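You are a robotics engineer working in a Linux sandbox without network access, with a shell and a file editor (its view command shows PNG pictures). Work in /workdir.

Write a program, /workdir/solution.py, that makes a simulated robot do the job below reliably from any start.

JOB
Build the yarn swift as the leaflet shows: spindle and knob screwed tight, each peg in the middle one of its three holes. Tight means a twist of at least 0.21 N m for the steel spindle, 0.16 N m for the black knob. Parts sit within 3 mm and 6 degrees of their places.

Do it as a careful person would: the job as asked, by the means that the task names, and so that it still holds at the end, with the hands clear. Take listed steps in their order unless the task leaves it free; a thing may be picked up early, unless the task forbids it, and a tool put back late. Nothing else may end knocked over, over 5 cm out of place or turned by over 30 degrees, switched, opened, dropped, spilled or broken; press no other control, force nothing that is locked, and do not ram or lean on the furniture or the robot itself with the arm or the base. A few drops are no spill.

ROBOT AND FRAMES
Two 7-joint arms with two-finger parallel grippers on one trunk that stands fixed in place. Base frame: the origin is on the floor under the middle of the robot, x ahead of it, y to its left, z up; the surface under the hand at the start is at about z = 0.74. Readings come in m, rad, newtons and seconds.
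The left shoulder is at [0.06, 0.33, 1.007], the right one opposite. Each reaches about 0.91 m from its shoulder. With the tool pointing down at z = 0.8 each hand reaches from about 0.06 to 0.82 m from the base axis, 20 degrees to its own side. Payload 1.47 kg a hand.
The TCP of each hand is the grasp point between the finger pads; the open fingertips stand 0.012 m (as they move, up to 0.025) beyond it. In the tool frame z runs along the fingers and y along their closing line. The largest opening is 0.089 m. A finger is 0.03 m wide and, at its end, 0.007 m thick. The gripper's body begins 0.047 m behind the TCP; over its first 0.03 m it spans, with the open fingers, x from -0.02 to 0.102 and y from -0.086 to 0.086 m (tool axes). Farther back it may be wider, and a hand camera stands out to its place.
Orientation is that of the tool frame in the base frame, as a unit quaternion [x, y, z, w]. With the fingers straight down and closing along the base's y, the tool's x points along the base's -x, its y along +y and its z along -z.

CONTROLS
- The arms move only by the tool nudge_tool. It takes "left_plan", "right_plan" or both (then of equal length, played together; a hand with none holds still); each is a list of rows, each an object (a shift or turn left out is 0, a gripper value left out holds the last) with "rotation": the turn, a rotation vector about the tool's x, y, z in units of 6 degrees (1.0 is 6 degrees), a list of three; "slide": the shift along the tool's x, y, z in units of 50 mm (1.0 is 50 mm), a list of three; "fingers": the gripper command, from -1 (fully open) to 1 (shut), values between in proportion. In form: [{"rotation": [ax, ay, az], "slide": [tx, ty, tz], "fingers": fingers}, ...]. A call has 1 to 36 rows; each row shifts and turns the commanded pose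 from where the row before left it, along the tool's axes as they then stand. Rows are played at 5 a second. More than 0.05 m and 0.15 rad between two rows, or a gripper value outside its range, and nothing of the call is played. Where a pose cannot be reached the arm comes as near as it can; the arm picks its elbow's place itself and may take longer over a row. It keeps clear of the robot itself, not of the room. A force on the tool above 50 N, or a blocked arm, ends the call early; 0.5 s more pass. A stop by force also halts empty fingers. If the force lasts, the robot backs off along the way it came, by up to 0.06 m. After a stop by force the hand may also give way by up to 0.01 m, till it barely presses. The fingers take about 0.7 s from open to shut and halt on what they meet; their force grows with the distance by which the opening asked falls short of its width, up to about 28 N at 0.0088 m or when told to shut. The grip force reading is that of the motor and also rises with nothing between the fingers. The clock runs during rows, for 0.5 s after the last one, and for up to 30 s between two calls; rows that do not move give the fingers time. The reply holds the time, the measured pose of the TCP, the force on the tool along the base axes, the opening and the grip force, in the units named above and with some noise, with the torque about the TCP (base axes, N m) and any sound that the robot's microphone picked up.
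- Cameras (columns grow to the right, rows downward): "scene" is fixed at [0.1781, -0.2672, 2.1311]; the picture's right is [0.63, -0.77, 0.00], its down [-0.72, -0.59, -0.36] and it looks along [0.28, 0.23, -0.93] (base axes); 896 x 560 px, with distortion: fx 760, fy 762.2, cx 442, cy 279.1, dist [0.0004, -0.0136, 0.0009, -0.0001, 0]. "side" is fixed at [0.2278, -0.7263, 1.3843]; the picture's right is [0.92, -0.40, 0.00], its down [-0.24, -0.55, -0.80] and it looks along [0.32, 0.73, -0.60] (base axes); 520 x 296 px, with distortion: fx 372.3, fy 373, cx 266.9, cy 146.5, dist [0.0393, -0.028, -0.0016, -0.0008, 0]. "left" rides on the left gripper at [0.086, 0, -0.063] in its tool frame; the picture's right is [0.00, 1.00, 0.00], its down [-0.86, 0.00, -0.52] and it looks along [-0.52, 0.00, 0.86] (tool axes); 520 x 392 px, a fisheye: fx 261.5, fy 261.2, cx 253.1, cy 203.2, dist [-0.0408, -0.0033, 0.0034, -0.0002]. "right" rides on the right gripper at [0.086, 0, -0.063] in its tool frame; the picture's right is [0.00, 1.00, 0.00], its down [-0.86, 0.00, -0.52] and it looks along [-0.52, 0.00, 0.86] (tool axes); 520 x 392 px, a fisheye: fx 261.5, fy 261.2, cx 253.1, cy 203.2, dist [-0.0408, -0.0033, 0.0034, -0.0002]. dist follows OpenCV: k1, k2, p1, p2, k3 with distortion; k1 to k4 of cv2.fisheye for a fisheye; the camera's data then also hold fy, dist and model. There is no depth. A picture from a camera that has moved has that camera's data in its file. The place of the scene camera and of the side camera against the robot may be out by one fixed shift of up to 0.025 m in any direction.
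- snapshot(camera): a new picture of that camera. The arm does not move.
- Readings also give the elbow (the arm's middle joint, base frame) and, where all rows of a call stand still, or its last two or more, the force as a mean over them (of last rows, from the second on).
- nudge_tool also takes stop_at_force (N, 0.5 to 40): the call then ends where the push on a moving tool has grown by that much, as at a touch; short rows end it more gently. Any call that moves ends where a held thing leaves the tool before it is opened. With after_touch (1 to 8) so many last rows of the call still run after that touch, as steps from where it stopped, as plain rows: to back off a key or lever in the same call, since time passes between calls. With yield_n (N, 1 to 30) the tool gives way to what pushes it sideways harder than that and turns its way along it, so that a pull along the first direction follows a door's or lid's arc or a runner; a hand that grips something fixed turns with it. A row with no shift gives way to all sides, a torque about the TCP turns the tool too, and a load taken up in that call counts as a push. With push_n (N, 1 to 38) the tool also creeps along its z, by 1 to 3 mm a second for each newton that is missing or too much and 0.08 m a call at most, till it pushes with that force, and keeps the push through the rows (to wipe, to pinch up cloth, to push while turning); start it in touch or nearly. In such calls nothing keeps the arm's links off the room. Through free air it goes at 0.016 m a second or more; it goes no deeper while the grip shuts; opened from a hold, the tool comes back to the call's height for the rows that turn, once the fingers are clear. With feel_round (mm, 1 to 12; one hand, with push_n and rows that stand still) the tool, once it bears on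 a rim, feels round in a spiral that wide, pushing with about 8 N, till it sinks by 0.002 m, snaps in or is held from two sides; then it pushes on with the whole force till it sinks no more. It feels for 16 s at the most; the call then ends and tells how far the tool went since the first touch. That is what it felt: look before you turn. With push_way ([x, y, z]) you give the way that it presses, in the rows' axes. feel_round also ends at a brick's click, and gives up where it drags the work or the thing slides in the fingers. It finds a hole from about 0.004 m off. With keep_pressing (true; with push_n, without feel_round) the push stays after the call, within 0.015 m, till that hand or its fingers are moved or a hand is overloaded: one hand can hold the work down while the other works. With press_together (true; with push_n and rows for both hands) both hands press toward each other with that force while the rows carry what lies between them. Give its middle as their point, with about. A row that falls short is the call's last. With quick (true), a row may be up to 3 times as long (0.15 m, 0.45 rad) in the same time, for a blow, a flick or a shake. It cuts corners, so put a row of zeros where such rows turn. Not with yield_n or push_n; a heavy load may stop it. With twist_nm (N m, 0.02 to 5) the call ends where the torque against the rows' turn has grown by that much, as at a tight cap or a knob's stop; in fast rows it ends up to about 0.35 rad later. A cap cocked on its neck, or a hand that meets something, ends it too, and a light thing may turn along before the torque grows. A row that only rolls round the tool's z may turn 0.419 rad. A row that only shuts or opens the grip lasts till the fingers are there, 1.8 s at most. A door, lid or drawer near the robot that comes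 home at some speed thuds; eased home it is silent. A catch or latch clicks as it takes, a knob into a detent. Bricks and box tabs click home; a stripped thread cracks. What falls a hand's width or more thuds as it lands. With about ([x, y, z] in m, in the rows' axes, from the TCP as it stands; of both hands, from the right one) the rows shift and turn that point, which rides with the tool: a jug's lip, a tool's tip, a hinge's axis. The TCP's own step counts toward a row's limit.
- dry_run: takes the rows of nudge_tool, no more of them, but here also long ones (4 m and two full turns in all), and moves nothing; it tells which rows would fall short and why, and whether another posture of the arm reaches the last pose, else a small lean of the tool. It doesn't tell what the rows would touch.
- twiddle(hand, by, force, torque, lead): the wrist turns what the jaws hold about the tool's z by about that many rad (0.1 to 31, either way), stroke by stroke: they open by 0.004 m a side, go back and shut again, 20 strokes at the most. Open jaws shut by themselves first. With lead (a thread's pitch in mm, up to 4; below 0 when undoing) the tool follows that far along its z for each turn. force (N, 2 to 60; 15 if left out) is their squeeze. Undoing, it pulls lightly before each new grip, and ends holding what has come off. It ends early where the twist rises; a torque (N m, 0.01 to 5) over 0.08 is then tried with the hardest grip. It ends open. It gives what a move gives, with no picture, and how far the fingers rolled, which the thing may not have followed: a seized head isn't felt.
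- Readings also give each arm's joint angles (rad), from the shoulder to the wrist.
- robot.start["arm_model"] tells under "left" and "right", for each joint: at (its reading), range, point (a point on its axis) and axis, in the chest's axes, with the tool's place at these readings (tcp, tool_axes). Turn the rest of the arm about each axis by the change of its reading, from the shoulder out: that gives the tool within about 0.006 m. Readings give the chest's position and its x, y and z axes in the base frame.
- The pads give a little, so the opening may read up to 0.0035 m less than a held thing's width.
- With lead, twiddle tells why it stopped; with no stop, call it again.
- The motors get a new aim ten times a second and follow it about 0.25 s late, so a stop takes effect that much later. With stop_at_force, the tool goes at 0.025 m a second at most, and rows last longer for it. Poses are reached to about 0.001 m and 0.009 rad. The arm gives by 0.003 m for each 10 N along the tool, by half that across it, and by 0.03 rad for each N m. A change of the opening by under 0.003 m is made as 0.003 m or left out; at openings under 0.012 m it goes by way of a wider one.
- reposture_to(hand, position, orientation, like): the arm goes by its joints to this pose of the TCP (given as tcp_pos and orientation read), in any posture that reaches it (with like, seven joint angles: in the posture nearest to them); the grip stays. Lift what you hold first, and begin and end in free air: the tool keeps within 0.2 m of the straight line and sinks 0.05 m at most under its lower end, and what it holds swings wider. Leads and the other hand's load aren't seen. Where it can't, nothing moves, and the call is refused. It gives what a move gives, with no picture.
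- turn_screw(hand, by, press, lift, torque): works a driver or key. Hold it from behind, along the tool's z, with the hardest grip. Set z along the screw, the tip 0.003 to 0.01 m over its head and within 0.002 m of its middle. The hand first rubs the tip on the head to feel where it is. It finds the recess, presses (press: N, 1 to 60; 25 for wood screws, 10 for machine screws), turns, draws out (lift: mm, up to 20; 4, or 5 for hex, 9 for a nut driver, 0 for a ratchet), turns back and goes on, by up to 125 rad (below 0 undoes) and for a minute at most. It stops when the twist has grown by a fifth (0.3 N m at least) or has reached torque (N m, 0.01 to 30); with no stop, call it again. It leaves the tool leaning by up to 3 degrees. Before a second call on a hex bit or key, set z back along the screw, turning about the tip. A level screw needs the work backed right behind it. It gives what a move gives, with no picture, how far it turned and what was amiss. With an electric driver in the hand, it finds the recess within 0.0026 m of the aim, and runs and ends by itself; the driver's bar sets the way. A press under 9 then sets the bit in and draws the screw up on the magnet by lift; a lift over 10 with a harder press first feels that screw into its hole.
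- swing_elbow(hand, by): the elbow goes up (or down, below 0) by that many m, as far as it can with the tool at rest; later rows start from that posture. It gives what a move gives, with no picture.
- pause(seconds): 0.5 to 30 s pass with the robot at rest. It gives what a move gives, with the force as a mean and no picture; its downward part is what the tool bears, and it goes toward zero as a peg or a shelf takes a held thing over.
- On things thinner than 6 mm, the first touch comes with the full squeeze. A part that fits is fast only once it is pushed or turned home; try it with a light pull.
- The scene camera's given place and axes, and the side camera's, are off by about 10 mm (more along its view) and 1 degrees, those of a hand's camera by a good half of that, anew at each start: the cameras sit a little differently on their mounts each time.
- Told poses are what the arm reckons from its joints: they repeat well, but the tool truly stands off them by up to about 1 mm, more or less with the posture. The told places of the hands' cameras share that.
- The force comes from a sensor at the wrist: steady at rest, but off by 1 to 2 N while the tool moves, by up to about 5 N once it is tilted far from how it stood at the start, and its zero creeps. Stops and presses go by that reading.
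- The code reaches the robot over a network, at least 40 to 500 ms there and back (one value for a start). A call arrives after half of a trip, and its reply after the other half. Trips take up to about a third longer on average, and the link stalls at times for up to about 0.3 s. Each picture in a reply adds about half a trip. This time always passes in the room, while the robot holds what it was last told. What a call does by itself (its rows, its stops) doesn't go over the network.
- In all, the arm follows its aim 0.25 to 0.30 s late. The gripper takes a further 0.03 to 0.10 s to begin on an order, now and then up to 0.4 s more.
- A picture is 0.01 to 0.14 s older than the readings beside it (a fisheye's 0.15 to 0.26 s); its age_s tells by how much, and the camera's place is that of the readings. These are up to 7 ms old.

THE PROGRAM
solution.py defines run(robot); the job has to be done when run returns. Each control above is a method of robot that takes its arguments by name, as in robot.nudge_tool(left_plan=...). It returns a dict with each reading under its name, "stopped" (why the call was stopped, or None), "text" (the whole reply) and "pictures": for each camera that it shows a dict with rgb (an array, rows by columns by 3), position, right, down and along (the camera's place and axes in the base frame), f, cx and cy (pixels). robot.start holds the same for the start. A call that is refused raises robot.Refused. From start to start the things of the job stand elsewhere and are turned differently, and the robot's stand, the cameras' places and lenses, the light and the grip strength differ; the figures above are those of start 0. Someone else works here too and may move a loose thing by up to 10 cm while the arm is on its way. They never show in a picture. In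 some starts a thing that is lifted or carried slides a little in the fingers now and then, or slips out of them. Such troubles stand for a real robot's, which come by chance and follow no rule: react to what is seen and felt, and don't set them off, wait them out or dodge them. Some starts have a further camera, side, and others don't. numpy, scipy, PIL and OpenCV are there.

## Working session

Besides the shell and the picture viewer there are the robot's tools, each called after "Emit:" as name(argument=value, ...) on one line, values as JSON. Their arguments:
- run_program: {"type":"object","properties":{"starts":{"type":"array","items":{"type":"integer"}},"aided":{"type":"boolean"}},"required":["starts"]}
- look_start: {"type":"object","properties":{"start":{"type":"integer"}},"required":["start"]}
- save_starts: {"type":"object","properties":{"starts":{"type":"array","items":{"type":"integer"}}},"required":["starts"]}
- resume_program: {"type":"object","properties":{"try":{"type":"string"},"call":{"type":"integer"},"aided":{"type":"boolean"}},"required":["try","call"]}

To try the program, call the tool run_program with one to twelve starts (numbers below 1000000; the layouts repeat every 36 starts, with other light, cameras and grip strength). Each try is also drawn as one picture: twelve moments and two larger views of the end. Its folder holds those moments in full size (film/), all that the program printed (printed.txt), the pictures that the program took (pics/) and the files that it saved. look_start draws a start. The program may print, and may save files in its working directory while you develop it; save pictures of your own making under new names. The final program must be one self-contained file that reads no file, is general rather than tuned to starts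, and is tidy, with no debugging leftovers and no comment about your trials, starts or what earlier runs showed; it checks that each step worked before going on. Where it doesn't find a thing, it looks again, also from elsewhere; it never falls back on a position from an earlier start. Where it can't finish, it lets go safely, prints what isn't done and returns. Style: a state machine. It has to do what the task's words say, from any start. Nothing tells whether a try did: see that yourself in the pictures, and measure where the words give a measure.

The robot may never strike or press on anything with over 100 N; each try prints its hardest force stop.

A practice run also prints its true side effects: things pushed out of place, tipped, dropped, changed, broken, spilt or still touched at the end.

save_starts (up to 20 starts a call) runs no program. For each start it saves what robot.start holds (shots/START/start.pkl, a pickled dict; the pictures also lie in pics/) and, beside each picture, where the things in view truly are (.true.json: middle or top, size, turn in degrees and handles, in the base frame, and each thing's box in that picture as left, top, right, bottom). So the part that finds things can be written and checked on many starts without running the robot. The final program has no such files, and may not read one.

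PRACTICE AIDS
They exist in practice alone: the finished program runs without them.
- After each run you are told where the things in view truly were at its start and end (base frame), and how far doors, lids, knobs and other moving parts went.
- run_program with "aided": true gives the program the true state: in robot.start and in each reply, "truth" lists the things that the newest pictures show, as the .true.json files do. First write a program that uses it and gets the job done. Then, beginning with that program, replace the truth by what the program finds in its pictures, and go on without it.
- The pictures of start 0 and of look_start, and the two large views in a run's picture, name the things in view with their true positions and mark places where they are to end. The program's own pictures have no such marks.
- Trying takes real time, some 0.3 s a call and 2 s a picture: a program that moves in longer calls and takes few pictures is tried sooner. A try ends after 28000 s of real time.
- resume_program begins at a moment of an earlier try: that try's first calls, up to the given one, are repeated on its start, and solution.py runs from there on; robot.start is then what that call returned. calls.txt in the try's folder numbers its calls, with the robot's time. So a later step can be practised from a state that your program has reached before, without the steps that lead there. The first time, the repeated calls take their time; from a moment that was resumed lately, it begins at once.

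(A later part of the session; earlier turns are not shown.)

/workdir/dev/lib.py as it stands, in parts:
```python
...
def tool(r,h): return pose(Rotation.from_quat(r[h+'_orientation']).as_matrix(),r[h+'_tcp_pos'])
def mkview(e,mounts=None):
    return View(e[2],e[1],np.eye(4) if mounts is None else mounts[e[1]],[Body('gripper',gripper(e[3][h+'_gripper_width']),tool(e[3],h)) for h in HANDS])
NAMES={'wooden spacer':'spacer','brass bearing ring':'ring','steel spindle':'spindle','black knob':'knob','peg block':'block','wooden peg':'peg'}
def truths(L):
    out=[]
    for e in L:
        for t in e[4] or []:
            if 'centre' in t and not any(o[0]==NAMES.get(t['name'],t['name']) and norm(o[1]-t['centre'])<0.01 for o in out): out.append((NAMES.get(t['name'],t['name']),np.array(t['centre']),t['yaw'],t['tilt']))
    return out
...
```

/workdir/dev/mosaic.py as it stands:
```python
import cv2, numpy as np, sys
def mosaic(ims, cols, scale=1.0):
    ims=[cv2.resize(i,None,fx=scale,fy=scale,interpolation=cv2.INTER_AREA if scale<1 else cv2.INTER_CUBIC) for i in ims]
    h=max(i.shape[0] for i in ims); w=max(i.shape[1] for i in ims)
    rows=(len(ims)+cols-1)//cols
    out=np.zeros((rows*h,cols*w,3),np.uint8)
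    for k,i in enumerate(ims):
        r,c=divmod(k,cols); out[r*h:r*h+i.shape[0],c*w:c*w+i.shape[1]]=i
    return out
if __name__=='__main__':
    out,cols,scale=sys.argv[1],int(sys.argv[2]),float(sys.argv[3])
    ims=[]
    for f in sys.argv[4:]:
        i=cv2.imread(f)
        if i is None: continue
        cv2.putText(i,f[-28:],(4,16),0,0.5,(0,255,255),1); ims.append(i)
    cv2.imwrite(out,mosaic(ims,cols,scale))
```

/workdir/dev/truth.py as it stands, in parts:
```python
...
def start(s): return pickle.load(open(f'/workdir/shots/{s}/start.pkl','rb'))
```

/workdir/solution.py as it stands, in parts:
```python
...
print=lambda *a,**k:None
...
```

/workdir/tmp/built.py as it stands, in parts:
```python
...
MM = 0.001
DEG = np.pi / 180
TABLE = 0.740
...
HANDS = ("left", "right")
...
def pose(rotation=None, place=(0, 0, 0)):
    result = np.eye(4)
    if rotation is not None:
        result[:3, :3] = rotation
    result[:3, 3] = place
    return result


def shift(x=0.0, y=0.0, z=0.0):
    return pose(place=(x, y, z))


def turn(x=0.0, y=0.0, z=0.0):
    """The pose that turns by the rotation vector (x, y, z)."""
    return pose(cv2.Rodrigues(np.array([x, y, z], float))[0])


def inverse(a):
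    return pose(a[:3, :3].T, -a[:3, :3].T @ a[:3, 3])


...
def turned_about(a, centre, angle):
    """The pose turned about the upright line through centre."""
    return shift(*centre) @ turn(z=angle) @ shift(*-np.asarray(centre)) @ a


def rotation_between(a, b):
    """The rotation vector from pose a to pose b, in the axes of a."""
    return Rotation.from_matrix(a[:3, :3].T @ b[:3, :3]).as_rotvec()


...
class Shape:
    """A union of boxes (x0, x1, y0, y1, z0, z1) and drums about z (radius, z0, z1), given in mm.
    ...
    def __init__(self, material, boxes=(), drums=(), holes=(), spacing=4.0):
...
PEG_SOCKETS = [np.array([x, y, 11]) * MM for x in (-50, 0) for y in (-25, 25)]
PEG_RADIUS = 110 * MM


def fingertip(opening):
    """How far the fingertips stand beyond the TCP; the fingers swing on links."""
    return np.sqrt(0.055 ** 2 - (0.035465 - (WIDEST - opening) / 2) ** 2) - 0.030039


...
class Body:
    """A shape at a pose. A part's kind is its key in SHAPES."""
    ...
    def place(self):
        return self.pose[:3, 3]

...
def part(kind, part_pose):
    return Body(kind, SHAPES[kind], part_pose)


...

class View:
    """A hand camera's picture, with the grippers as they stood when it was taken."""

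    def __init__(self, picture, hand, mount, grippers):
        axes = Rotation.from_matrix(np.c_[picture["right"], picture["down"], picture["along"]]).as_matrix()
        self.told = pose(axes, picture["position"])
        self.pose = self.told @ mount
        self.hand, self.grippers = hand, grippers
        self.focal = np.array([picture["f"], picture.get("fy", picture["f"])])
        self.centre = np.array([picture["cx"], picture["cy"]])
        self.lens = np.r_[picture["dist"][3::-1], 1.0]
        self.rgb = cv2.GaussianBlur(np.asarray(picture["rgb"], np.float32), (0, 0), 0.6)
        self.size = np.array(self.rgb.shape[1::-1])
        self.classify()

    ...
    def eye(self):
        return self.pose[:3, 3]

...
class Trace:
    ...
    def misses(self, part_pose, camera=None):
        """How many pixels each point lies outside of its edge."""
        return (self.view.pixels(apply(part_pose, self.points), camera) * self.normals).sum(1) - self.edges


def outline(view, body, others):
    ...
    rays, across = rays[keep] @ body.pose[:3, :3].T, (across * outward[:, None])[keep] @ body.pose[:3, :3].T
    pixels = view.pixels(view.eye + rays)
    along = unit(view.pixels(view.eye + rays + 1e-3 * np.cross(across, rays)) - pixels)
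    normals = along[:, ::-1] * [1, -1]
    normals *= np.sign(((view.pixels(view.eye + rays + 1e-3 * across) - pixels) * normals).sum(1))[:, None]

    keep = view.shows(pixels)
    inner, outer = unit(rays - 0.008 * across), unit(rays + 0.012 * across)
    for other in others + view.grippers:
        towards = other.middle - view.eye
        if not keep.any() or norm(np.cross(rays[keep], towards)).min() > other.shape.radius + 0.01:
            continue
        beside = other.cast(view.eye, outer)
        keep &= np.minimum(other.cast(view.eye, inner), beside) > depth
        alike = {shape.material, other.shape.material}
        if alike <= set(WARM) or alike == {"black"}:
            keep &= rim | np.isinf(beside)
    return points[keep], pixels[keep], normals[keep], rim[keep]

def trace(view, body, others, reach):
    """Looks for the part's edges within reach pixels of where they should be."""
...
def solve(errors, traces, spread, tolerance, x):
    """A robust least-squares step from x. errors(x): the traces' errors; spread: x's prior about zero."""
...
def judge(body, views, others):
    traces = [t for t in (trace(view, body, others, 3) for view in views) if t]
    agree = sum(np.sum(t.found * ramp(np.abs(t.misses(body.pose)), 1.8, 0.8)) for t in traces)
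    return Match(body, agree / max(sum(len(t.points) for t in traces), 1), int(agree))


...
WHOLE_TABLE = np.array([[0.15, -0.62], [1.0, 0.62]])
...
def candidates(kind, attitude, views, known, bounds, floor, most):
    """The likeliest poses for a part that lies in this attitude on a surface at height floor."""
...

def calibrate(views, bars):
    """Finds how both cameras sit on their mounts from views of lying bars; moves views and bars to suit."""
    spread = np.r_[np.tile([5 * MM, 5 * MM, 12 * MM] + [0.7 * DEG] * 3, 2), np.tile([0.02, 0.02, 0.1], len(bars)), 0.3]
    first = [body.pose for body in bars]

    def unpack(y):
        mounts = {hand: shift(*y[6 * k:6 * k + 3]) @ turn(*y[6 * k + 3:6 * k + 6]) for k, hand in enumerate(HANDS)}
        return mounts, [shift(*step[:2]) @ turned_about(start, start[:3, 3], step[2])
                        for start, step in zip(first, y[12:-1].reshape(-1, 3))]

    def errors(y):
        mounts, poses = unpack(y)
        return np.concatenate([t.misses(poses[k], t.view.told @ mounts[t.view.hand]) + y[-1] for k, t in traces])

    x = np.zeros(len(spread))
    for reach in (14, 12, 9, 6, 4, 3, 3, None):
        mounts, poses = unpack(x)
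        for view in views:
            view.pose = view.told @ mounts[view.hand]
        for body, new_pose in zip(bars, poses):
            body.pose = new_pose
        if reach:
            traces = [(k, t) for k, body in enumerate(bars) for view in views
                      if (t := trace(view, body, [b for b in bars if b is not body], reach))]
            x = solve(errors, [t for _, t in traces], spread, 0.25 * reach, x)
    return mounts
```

```bash
cd /workdir/dev; cat > t12.py <<'EOF'
from lib import *
for s in (0,8,2,7):
    S=pickle.load(open('/workdir/shots/%d/start.pkl'%s,'rb'))
    for h in HANDS:
        p=S['pictures'][h]; told=pose(Rotation.from_matrix(np.c_[p['right'],p['down'],p['along']]).as_matrix(),p['position'])
        X=inverse(tool(S,h))@told; print(s,h,(X[:3,3]*1000).round(2),np.degrees(rotation_between(np.eye(4),X)).round(2))
L=pickle.load(open('/workdir/runs/013_start3/log.pkl','rb'))
for e in L:
    v=mkview(e); X=inverse(tool(e[3],e[1]))@v.told; print(e[0][:8],e[1],(X[:3,3]*1000).round(2),np.degrees(rotation_between(np.eye(4),X)).round(2),e[3]['left_tcp_pos'],e[3]['left_contact_force'])
EOF
python t12.py
```

```text
0 left [ 86.97  -0.3  -63.77] [-24.37 -24.38  87.56]
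0 right [ 86.4   0.3 -63.7] [-24.44 -24.44  87.46]
8 left [ 87.57   0.6  -63.78] [-24.28 -24.48  87.59]
8 right [ 85.9   0.3 -63.9] [-24.29 -24.45  87.57]
2 left [ 86.9   -0.77 -63.7 ] [-24.29 -24.51  87.56]
2 right [ 86.57   0.05 -63.77] [-24.31 -24.47  87.68]
7 left [ 86.7  -0.9 -63.7] [-24.41 -24.47  87.62]
7 right [ 86.6   0.3 -63.8] [-24.35 -24.44  87.65]
h left [ 85.3   -0.24 -63.7 ] [-24.44 -24.39  87.5 ] [0.5295, 0.1013, 0.932] [0.2, 0.2, 0.2]
over left [ 85.38  -0.18 -63.5 ] [-24.44 -24.41  87.52] [0.5293, 0.0998, 0.9041] [0.4, 0.1, 0.2]
d0 left [ 85.32   0.04 -63.5 ] [-24.41 -24.4   87.52] [0.5291, 0.1001, 0.9016] [0.3, 0.0, 0.4]
d2 left [ 85.25  -0.25 -63.64] [-24.41 -24.43  87.67] [0.529, 0.1003, 0.8984] [1.2, 0.4, 2.4]
d4 left [ 85.42   0.02 -63.64] [-24.39 -24.47  87.64] [0.5294, 0.1005, 0.8949] [0.5, 0.8, 4.1]
d6 left [ 85.05  -0.16 -63.44] [-24.39 -24.47  87.64] [0.5298, 0.1002, 0.892] [0.1, 1.0, 4.9]
d8 left [ 85.28  -0.21 -63.7 ] [-24.3  -24.38  87.64] [0.5293, 0.1001, 0.8879] [0.7, 1.2, 5.1]
d10 left [ 85.62  -0.31 -63.5 ] [-24.34 -24.36  87.65] [0.5292, 0.0998, 0.8859] [-0.3, 1.4, 7.1]
d12 left [ 85.41  -0.02 -63.74] [-24.39 -24.43  87.63] [0.5298, 0.0999, 0.8845] [-1.9, 2.4, 11.5]
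open left [ 85.22  -0.32 -63.52] [-24.51 -24.37  87.53] [0.5306, 0.0999, 0.8854] [0.2, -0.1, 0.3]
after left [ 85.38  -0.28 -63.7 ] [-24.51 -24.34  87.55] [0.529, 0.1001, 0.9758] [0.3, 0.0, 0.4]
```

```bash
cd /workdir; python - <<'EOF'
s=open('src/b_vision.py').read()
a=s.index('    def __init__(self, picture, hand, mount, grippers):'); b=s.index('        self.focal =')
s=s[:a]+'''    def __init__(self, picture, hand, mount, grippers):
        self.hand, self.grippers = hand, grippers
        self.tool = grippers[HANDS.index(hand)].pose
        self.pose = self.tool @ mount
'''+s[b:]
s=s.replace('''class View:''','''def told_mount(picture, tool_pose):
    """The camera's pose in the tool frame, as the robot tells it."""
    axes = Rotation.from_matrix(np.c_[picture["right"], picture["down"], picture["along"]]).as_matrix()
    return inverse(tool_pose) @ pose(axes, picture["position"])


class View:''')
a=s.index('def calibrate(views, bars):')
s=s[:a]+'''def calibrate(views, bars, told):
    """Corrects the told mounts of both cameras by views of lying bars and of the open fingertips.

    The views and the bars are moved to suit.
    """
    spread = np.r_[np.tile([5 * MM, 5 * MM, 12 * MM] + [0.7 * DEG] * 3, 2), np.tile([0.02, 0.02, 0.1], len(bars)), 0.3]
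    first = [body.pose for body in bars]

    def unpack(y):
        return ({hand: told[hand] @ shift(*step[:3]) @ turn(*step[3:]) for hand, step in zip(HANDS, y[:12].reshape(2, 6))},
                [shift(*step[:2]) @ turned_about(start, start[:3, 3], step[2])
                 for start, step in zip(first, y[12:-1].reshape(-1, 3))])

    def errors(y):
        mounts, poses = unpack(y)
        return np.concatenate([t.misses(t.view.tool, t.view.tool @ mounts[t.view.hand]) if k is None else
                               t.misses(poses[k], t.view.tool @ mounts[t.view.hand]) + y[-1] for k, t in traces])

    x = np.zeros(len(spread))
    for reach in (14, 12, 9, 6, 5, 4, 3, 3, None):
        mounts, poses = unpack(x)
        for view in views:
            view.pose = view.tool @ mounts[view.hand]
        for body, new_pose in zip(bars, poses):
            body.pose = new_pose
        if reach:
            traces = [(k, trace(view, body, bars, reach)) for k, body in enumerate(bars) for view in views]
            if reach <= 6 and FINGERS:
                traces += [(None, trace_fingertips(view, reach + 2)) for view in views]
            traces = [(k, t) for k, t in traces if t]
            x = solve(errors, [t for _, t in traces], spread, 0.25 * reach, x)
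    return mounts


def trace_fingertips(view, reach):
    """The edges of the camera's own fingertips, fully open."""
    t = trace(view, Body("fingertips", FINGERTIPS, view.tool), [], reach)
    if t:
        x, y, z = np.abs(t.points.T) * [[-1], [1], [1]] * np.sign(t.points.T * [[1], [0], [1]] + [[0], [1], [0]])
        t.found &= (z > 1 * MM) | ((y < 45 * MM) & (x > 0) & (z > -18 * MM))
    return t


FINGERS = False
'''
s=s.replace('''        x, y, z = np.abs(t.points.T) * [[-1], [1], [1]] * np.sign(t.points.T * [[1], [0], [1]] + [[0], [1], [0]])
        t.found &= (z > 1 * MM) | ((y < 45 * MM) & (x > 0) & (z > -18 * MM))''','''        x, y, z = t.points.T
        t.found &= (z > 1 * MM) | ((np.abs(y) < 45 * MM) & (x < 0) & (z > -18 * MM))''')
s=s.replace('''    for other in others + view.grippers:
        towards = other.middle - view.eye
        if not keep.any() or''','''    for other in others + (view.grippers if body.kind != "fingertips" else []):
        towards = other.middle - view.eye
        if other is body or not keep.any() or''')
open('src/b_vision.py','w').write(s)
s=open('src/a_geometry.py').read()
s=s.replace('''def fingertip(opening):''','''FINGERTIPS = Shape("black", spacing=1.5, boxes=[
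    (-x, x, *sorted((side * inner, side * outer)), -22, tip) for side in (-1, 1)
    for x, inner, outer, tip in ((14.3, 44.4, 46.4, 10.5), (15, 46.4, 51.9, 10.5))])


def fingertip(opening):''').replace('''PEG_RADIUS = 110 * MM


FINGERTIPS''','''PEG_RADIUS = 110 * MM
FINGERTIPS''')
open('src/a_geometry.py','w').write(s)
s=open('dev/lib.py').read()
s=s.replace("np.eye(4) if mounts is None else mounts[e[1]]","told_mount(e[2],tool(e[3],e[1])) if mounts is None else mounts[e[1]]")
open('dev/lib.py','w').write(s)
EOF
cat > dev/t2.py <<'EOF'
from lib import *
import built
built.FINGERS=len(sys.argv)>1
out={}
for d in sorted(glob.glob('/workdir/runs/014_*'))[:12]:
    L=pickle.load(open(d+'/log.pkl','rb')); T=truths(L); t0=time.time()
    told={e[1]:told_mount(e[2],tool(e[3],e[1])) for e in L if e[0]=='survey'}
    V=[mkview(e,told) for e in L if e[0]=='survey']; s=d[-7:]
    bars=[part(k,candidates(k,np.eye(4),V,[],WHOLE_TABLE,TABLE,1)[0]) for k in ('beech foot','walnut foot','beech arm','walnut arm')]
    M=calibrate(V,bars,told)
    for b in bars:
        t=[t for t in T if t[0]==b.kind][0]; m=judge(b,V,bars)
        s+=' | %s %.2f'%(((b.place[:2]-t[1][:2])*1000).round(1),m.share)
    print(s,[np.r_[(inverse(told[h])@M[h])[:3,3]*1000,np.degrees(rotation_between(told[h],M[h]))].round(1) for h in HANDS])
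    out[d]=(M,[(b.kind,b.pose) for b in bars])
pickle.dump(out,open('/workdir/tmp/cal014.pkl','wb'))
EOF
cd dev; python t2.py; sed -i '/^c=pickle.load/,$d' t11.py; python t11.py 2>&1 | grep -v Warn
```

```text
_start0 | [-0.5  0.7] 0.90 | [-0.1 -0.3] 0.85 | [-0.8  0.7] 0.90 | [-1.   0.1] 0.88 [array([-2.7, -3.4,  8. ,  0.4,  0.3, -0.4]), array([-2.4, -6.8,  5.5,  0.2,  0.2, -0.2])]
start11 | [0.1 0.5] 0.99 | [0.9 1.1] 0.89 | [-1.2  0.7] 0.89 | [-0.6 -0.2] 0.84 [array([-5.6,  0.3, -6. ,  0.7, -0.4, -0.2]), array([-2.7, -2.1, -1.5, -0.5, -0.1,  0.2])]
start12 | [-0.5  0.8] 0.98 | [-0.4  0.5] 0.87 | [-0.9  0.4] 0.93 | [-1.   0.5] 0.93 [array([ 3.3,  0. , -0.3, -0.1, -0.1,  0.4]), array([-1. , -1.8, -9.7,  0.4,  0.8,  0.3])]
_start2 | [-0.8  1.4] 0.95 | [0.3 2.1] 0.92 | [-0.7  0.3] 0.90 | [0.9 1.3] 0.87 [array([ 1. ,  5.6, 17.2, -0.2,  0.6, -0.9]), array([-8.3, -1.5,  3.9, -0.5,  0.3,  0.1])]
start20 | [-0.9  1.5] 0.98 | [-206.1  247.8] 0.18 | [-1.6  0.6] 0.96 | [-1.3  0.6] 0.99 [array([ 4.7,  3.1,  4.9,  0.1,  0.1, -0.9]), array([ 6. , -0.3, -8.6, -0.3,  0.5, -0.1])]
start22 | [-0.5  0.6] 0.95 | [-0.9  1. ] 0.87 | [-0.6  0.1] 0.92 | [-0.8  0.1] 0.87 [array([ 2.2, -2.4, -7.2, -0.3,  0.2,  0.4]), array([ 0.6,  4.4, 15.2,  0.1,  0.6,  0.1])]
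start25 | [-0.2  1.3] 0.96 | [-1.1  0.6] 0.87 | [-0.5  1.3] 0.88 | [-1.1  0.6] 0.86 [array([ 6.5,  1.5, -9.6,  0.4,  0.3,  0.6]), array([ 0.1, -3.9, -2. , -0. ,  0.1, -0.5])]
start31 | [0.6 0.4] 0.98 | [1.1 0.5] 0.96 | [ 0.5 -0.4] 0.96 | [ 0.4 -0.7] 0.92 [array([ -2.6,  -1.7, -20.7,   0.2,   0.4,  -0.2]), array([ 2.8,  1.3, 11. ,  0. ,  0.5,  0.3])]
start33 | [0.  0.6] 0.96 | [0.7 0.6] 0.82 | [-0.4 -0.4] 0.93 | [-0.1 -0.5] 0.89 [array([-2.3, -1.9,  8. , -0.5,  0.3,  0.1]), array([ 1.9,  2.8,  0.7, -0.3, -0. , -0.4])]
start34 | [-0.2  0.5] 0.98 | [ 1.1 -0.9] 0.94 | [ 0.2 -0.5] 0.94 | [-0.3 -0.7] 0.95 [array([-2.7, -0.5, -5.9,  0.1,  0.8, -0.6]), array([-0.2,  5.4, -5.2,  0.7,  0.7,  0.3])]
_start7 | [ 0.1 -0.2] 0.96 | [0.7 0.1] 0.93 | [0.3 0.5] 0.89 | [-0.   0.4] 0.88 [array([-2.7,  4.5, 10.2, -0. , -0.2, -0.1]), array([ 3.2, -1. , -3.6, -0. , -0.4, -0.4])]
_start8 | [1.  0.2] 0.97 | [ 0.6 -0.2] 0.93 | [0.9 0.3] 0.96 | [0.4 0.1] 0.93 [array([ 0.5, -2.2,  0.7, -0.1,  0.2,  0.6]), array([ 2. , -4.4, -2.7, -0.2,  0.4, -0.2])]
[14.  10.5 15.  51.4 11.  44.4] [-1.063  0.708 -1.229  0.263  0.763  0.309 -0.187 -1.933] [1.078 1.002 0.754 1.314 1.393 1.241 0.99  1.151]
[14.197 10.887 15.    51.842 10.617 44.4  ] [-0.926  0.874 -0.787  0.68   0.155 -0.269  0.596 -1.131] [1.074 0.999 0.732 1.298 1.405 1.242 0.988 1.157]
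[14.225 10.929 15.    51.953 10.658 44.4  ] [-0.909  0.896 -0.756  0.73   0.212 -0.196  0.823 -0.984] [1.077 0.999 0.73  1.295 1.407 1.236 0.986 1.173]
[14.232 10.94  15.    51.987 10.652 44.4  ] [-0.898  0.902 -0.733  0.742  0.2   -0.2    0.893 -0.94 ] [1.076 1.    0.73  1.296 1.402 1.237 0.991 1.169]
_start0left [-0.7  2.1 -0.3  1.9 -0.2 -0.3  1.  -2.1] [0.1 0.  0.2 0.  0.1 0.1 0.1 0.1]
_start0right [-0.6 -0.5  0.2  0.6  0.9  1.2  1.1  0.8] [0.1 0.1 0.  0.1 0.  0.1 0.1 0.1]
_start2left [-2.5  0.  -2.2 -0.4  0.  -0.6  2.3 -0.2] [0.  0.  0.  0.  0.2 0.  0.  0. ]
_start2right [ 0.4 -0.2 -0.8 -1.2 -2.4 -1.9  0.   0.3] [0.1 0.1 0.2 0.1 0.  0.1 0.2 0.1]
_start7left [-3.4  2.5 -1.9  3.2  1.1  1.   3.3 -2.7] [0.  0.  0.  0.1 0.1 0.  0.1 0.1]
_start7right [-1.3  2.4 -1.1  2.4 -0.3 -0.1  1.4 -2.1] [0.1 0.  0.1 0.1 0.1 0.1 0.1 0. ]
_start8left [-1.7  1.2 -0.8  1.6  0.4  0.2  1.4 -1.4] [0.  0.  0.  0.  0.1 0.  0.  0. ]
_start8right [ 0.  -1.3  0.1 -0.9  0.3  0.4  0.5  2. ] [0.1 0.  0.  0.  0.  0.1 0.1 0.1]
```

```bash
cd /workdir; python - <<'EOF'
s=open('src/b_vision.py').read()
s=s.replace('''

FINGERS = False
''','').replace('if reach <= 6 and FINGERS:','if reach <= 6:')
open('src/b_vision.py','w').write(s)
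s=open('src/a_geometry.py').read()
s=s.replace('((14.3, 44.4, 46.4, 10.5), (15, 46.4, 51.9, 10.5))','((14.2, 44.4, 46.4, 10.8), (15, 46.4, 52, 10.7))')
open('src/a_geometry.py','w').write(s)
s=open('dev/t2.py').read()
s=s.replace('''    bars=[part(k,candidates(k,np.eye(4),V,[],WHOLE_TABLE,TABLE,1)[0]) for k in ('beech foot','walnut foot','beech arm','walnut arm')]
''','''    bars=[]
    for k in ('beech arm','walnut arm','beech foot','walnut foot'): bars.append(part(k,candidates(k,np.eye(4),V,bars,WHOLE_TABLE,TABLE,1)[0]))
''')
open('dev/t2.py','w').write(s)
EOF
cd dev; python t2.py; python t11.py 2>&1 | grep -v Warn | head -1
```

```text
_start0 | [-0.3  0.8] 0.90 | [-0.8  0.2] 0.86 | [-0.5  0.9] 0.90 | [-0.2 -0.2] 0.85 [array([-3.5, -3. ,  8.7,  0.5,  0.4, -0.3]), array([-2.5, -7.6,  5.5,  0.1,  0.2, -0.2])]
start11 | [-0.8  0.4] 0.89 | [-0.2  0.3] 0.84 | [-0.4  0.6] 0.98 | [0.7 1.1] 0.87 [array([-6.7, -1.2, -4.9,  0.5, -0.2, -0.2]), array([-2.7, -2.1, -0.9, -0.5, -0.1,  0.2])]
start12 | [-0.8 -0.1] 0.93 | [-0.6  0.4] 0.92 | [-0.5  0.7] 0.97 | [-0.5  0.7] 0.87 [array([ 2.7, -0.1,  0.2, -0.1, -0. ,  0.5]), array([-1.5, -2.1, -9. ,  0.3,  0.9,  0.3])]
_start2 | [-1.1  0.2] 0.89 | [0.5 0.6] 0.88 | [-0.8  1.6] 0.93 | [0.9 1.9] 0.94 [array([ 0.4,  5.4, 15.9, -0.3,  0.6, -1. ]), array([-8.2, -0.7,  2.9, -0.4,  0.2,  0. ])]
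start20 | [-1.4  0.4] 0.97 | [-1.3  0.2] 0.98 | [-0.8  1.3] 0.98 | [-0.2  0.7] 0.94 [array([ 3.5,  2.9,  5.1,  0.1,  0.2, -0.8]), array([ 4.7, -0.4, -8.1, -0.3,  0.7,  0. ])]
start22 | [-0.8  0.1] 0.91 | [-0.9 -0.1] 0.86 | [-0.5  0.7] 0.95 | [-0.9  0.8] 0.86 [array([ 1.8, -2.2, -7.8, -0.3,  0.2,  0.4]), array([ 0.4,  4.5, 14.8,  0.1,  0.6,  0.1])]
start25 | [-0.8  1.7] 0.86 | [-1.4  0.3] 0.86 | [-0.1  1.5] 0.95 | [-1.   0.5] 0.88 [array([  5.8,   2.1, -10.3,   0.5,   0.4,   0.6]), array([ 0.7, -2.3, -3.1,  0.2,  0. , -0.6])]
start31 | [ 0.3 -0.6] 0.95 | [ 0.1 -0.8] 0.92 | [0.7 0.3] 0.97 | [1.3 0.4] 0.95 [array([ -3.6,  -2.1, -21.6,   0.1,   0.5,  -0.2]), array([ 2.3,  1.3, 10.5,  0. ,  0.6,  0.3])]
start33 | [-0.5 -0.4] 0.94 | [-0.2 -0.5] 0.88 | [0.  0.7] 0.96 | [0.6 0.6] 0.81 [array([-3. , -0.5,  8. , -0.3,  0.3,  0.2]), array([ 1.7,  3. ,  0.6, -0.3,  0. , -0.5])]
start34 | [ 0.5 -0.7] 0.94 | [-0.2 -0.4] 0.95 | [-0.2  0.3] 0.98 | [ 1.1 -0.7] 0.95 [array([-3.5, -1.1, -5.3,  0. ,  0.9, -0.5]), array([-0.9,  5.1, -4.7,  0.6,  0.8,  0.4])]
_start7 | [0.2 0.4] 0.89 | [0.  0.7] 0.88 | [-0.1 -0.3] 0.96 | [0.7 0.1] 0.93 [array([-4.5,  4. , 10.5, -0.1,  0. , -0. ]), array([ 1.9, -0.8, -3. ,  0. , -0.2, -0.4])]
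_start8 | [0.6 0.5] 0.96 | [0.3 0.2] 0.93 | [0.9 0.3] 0.97 | [ 0.5 -0.1] 0.94 [array([-0.4, -2.5,  0.8, -0.2,  0.3,  0.6]), array([ 2.3, -5. , -3.4, -0.2,  0.4, -0.2])]
[14.  10.5 15.  51.4 11.  44.4] [-0.242 -0.206 -0.333 -0.281  0.361  0.362 -1.052 -1.139] [0.166 0.122 0.149 0.156 0.235 0.211 0.226 0.276]
```

```bash
cd /workdir/runs; for r in 008 010 013; do echo "== $r"; sed -n '/^def run/,$p' ${r}_start3/solution.py | cut -c1-260; done; grep -n "Tz\|>>" 010_start3/printed.txt | tail -22 | cut -c1-220
```

```text
== 008
def run(robot):
    x=X(robot)
    try:
        x.go('right',x.pose('right')[0],Rdown(200))
        x.still('right',1,1.0); rep(x,'right','grip')
        for t in (0.05,0.08,0.12,0.16,0.2):
            roll(x,'right',0.4,4,twist_nm=t); rep(x,'right','shaft %.2f'%t)
        x.still('right',1,fcmd(0.045)); x.go('right',x.pose('right')[0]+0.06*Z)
        c=np.array([0.6069,0.0229,0.7715]); th=np.radians(40)
        d=U(-80); z=-d*np.sin(th)-Z*np.cos(th); R=frame(z,Z); p=c-R@[-0.008,0,0.023]
        x.go('right',p+0.1*Z,R); x.go('right',p-0.05*z+0.01*Z,R); x.shot('right','pre'); x.go('right',p,R,step=0.005,stop_at_force=4); rep(x,'right','at')
        x.still('right',1,1.0); rep(x,'right','grip'); x.shot('right','collar'); x.shot('left','collar')
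        for k in range(16):
            turn(x,'right',c,0.06,2); rep(x,'right','turn'); x.call('pause',seconds=0.5); rep(x,'right','rest'); tr(x,'steel spindle')
    finally:
        x.save()
== 010
def run(robot):
    x=X(robot); T=0.0246; h='right'
    try:
        x.go('left',[0.42,0.3,0.98])
        for k in range(8):
            j=x.last["right_joint angles"][6]; rad=min(4.0,2.8-j) if False else 2.5
            r=x.call('nudge_tool',right_plan=[{'rotation':[0,0,rad/10/np.radians(6)]}]*10,push_n=3,twist_nm=0.12); rep(x,h,'stroke'); print(r['right_joint angles']); tr(x,'black knob','beech foot','steel spindle')
            if r['stopped']:
                for t in (0.15,0.2,0.25):
                    x.call('nudge_tool',right_plan=[{'rotation':[0,0,0.3]}]*6,push_n=15,twist_nm=t); rep(x,h,'tight %.2f'%t); tr(x,'black knob','beech foot','steel spindle')
                break
            x.still(h,1,fcmd(0.04)); roll(x,h,-5.0 if k==0 else -rad,13); x.still(h,1,1.0); rep(x,h,'regrip')
            if k==0:
                r=x.call('nudge_tool',right_plan=[{'rotation':[0,0,rad/10/np.radians(6)]}]*10,push_n=3,twist_nm=0.12); rep(x,h,'stroke')
        x.still(h,1,fcmd(0.045)); x.go(h,x.pose(h)[0]+0.08*Z); x.shot(h,'after'); x.go(h,[0.45,-0.25,0.98])
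        h='left'; R=Rdown(239); p=np.array([0.6213,0.2395,0.766+0.012+0.025])
        x.jump(h,np.r_[p[:2],0.97],R); x.go(h,p+0.08*Z,R,fingers=fcmd(0.03)); x.shot(h,'pre')
        x.go(h,p,R,step=0.005,stop_at_force=4); rep(x,h,'at'); x.still(h,1,1.0); rep(x,h,'grip'); x.shot(h,'at')
        for k in range(5):
            x.go(h,p+0.004*(k+1)*Z,R,step=0.002); rep(x,h,'pull')
        x.go(h,p+0.12*Z,R,step=0.02); x.shot(h,'held'); rep(x,h,'lifted'); tr(x,'wooden peg','peg block','walnut arm')
        x.go(h,[0.45,0.2,0.93],R); x.shot(h,'held'); x.go(h,[0.50,-0.03,0.90],Rdown(200)); x.shot(h,'held'); x.call('pause',seconds=0.5)
    finally:
        x.save()
== 013
def run(robot):
    x=X(robot); h='left'; C=np.array([0.6066,0.0224,0]); pin=0.068
    try:
        g=C+0.11*U(134); R=Rdown(220)
        x.go(h,[0.45,0.05,0.96]); x.go(h,np.r_[g[:2],0.96],R)
        q=C-0.13*U(134); Rr=Rdown(134)
        x.jump('right',np.r_[q[:2],0.96],Rr); x.go('right',np.r_[q[:2],0.816+0.0246],Rr,step=0.01,fingers=fcmd(0.05)); x.still('right'); x.go('right',np.r_[q[:2],0.816+0.0246],Rr); x.still('right',1,1.0); rep(x,'right','RESULT hold')
        x.go(h,np.r_[g[:2],0.834+pin+0.03],R)
        P=seeholes(x,h,0.834,'h'); k=np.linalg.norm(P[:,:2]-g[:2],axis=1).argmin(); g=P[k]; print('RESULT hole',g); p=g+Z*pin
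        x.go(h,p+0.005*Z,R,step=0.01); x.still(h); x.go(h,p+0.002*Z,R); x.still(h); rep(x,h,'RESULT over'); x.shot(h,'over')
        for k in range(14):
            r=x.call('nudge_tool',left_plan=[{'slide':[0,0,0.002/0.05]}]+[{'slide':[0,0,0]}]*3); rep(x,h,'RESULT depth %.1f'%((p[2]-x.pose(h)[0][2])*1000)); print('RESULT other',r['right_contact_force'])
            if k%2==0: x.shot(h,'d%d'%k); tr(x,'beech arm','wooden peg')
            if r['left_contact_force'][2]>18: break
        x.still(h,1,fcmd(0.06)); x.shot(h,'open'); x.go(h,x.pose(h)[0]+0.1*Z,R,step=0.02); x.shot(h,'after'); tr(x,'wooden peg','beech arm','beech foot')
    finally:
        x.save()
17:  >> stroke p [0.6068, 0.0221, 0.881] F [-1.0, -1.3, 3.1] None M [0.04, -0.03, 0.03] w 0.03 g 27.4 stop None
26:  >> regrip p [0.6071, 0.0227, 0.8798] F [1.6, 0.5, 0.3] [0.88, 0.25, 0.35] M [0.03, -0.02, 0.0] w 0.03 g 27.6 stop None
28:  >> stroke p [0.6067, 0.0226, 0.8795] F [-1.1, -0.4, 4.1] None M [-0.05, 0.03, 0.01] w 0.03 g 27.3 stop None
37:  >> regrip p [0.6068, 0.0227, 0.8779] F [-0.3, -0.5, 0.3] [-0.27, -0.24, 0.37] M [0.0, -0.06, 0.0] w 0.03 g 28.1 stop None
39:  >> stroke p [0.6071, 0.0232, 0.8774] F [0.0, 0.3, 2.5] None M [0.02, 0.06, -0.01] w 0.03 g 27.9 stop None
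48:  >> regrip p [0.6066, 0.023, 0.8762] F [0.3, 0.0, 0.1] [0.25, -0.24, 0.22] M [0.02, 0.02, 0.01] w 0.03 g 27.8 stop None
50:  >> stroke p [0.6068, 0.0232, 0.8755] F [1.2, 0.9, 2.3] None M [-0.04, 0.01, 0.02] w 0.03 g 28.1 stop None
59:  >> regrip p [0.6066, 0.023, 0.874] F [-0.1, 0.1, 0.4] [-0.13, 0.06, 0.44] M [0.01, -0.02, 0.0] w 0.03 g 27.7 stop None
61:  >> stroke p [0.6071, 0.0233, 0.8735] F [-0.8, -0.1, 2.6] None M [0.02, 0.05, 0.0] w 0.03 g 28.2 stop None
70:  >> regrip p [0.6069, 0.0231, 0.8723] F [0.5, -0.3, 1.0] [0.3, -0.23, 0.7] M [-0.01, 0.02, 0.0] w 0.03 g 27.4 stop None
72:  >> stroke p [0.6068, 0.0228, 0.8716] F [-0.7, 0.0, 2.9] None M [-0.02, 0.02, -0.01] w 0.03 g 27.3 stop None
81:  >> regrip p [0.6067, 0.0226, 0.8704] F [0.3, 0.1, 0.7] [0.21, 0.16, 0.67] M [-0.05, 0.04, -0.01] w 0.0296 g 27.7 stop None
83:  >> stroke p [0.607, 0.0228, 0.8698] F [-0.4, -0.4, 2.5] None M [0.08, 0.03, -0.02] w 0.0296 g 28.0 stop None
92:  >> regrip p [0.6069, 0.0226, 0.8692] F [0.3, -0.3, 1.0] [0.12, -0.12, 0.68] M [-0.01, 0.03, 0.0] w 0.0296 g 28.4 stop None
108:  >> at p [0.6204, 0.2401, 0.8032] F [0.4, 0.2, 0.2] None M [-0.03, 0.05, -0.02] w 0.0296 g 0.0 stop None
110:  >> grip p [0.6205, 0.2401, 0.8034] F [0.7, -0.1, 0.2] [0.54, 0.05, 0.24] M [-0.03, 0.02, -0.03] w 0.0136 g 28.1 stop None
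115:  >> pull p [0.6217, 0.239, 0.8068] F [0.3, 0.2, 0.0] None M [-0.03, 0.03, -0.03] w 0.0136 g 27.2 stop None
118:  >> pull p [0.621, 0.2396, 0.8106] F [0.2, 0.2, 0.2] None M [-0.03, 0.02, -0.04] w 0.0136 g 27.7 stop None
121:  >> pull p [0.6215, 0.2394, 0.8153] F [0.3, 0.3, 0.1] None M [-0.05, 0.02, -0.03] w 0.0136 g 27.9 stop None
124:  >> pull p [0.621, 0.2392, 0.8193] F [0.3, 0.2, 0.2] None M [-0.04, 0.03, -0.03] w 0.0136 g 28.1 stop None
127:  >> pull p [0.6214, 0.2403, 0.8228] F [0.2, 0.2, 0.1] None M [-0.03, 0.03, -0.03] w 0.0136 g 27.7 stop None
132:  >> lifted p [0.6207, 0.2394, 0.923] F [0.1, 0.2, 0.2] [0.17, 0.24, 0.19] M [-0.03, 0.0, -0.03] w 0.0136 g 27.4 stop None
```

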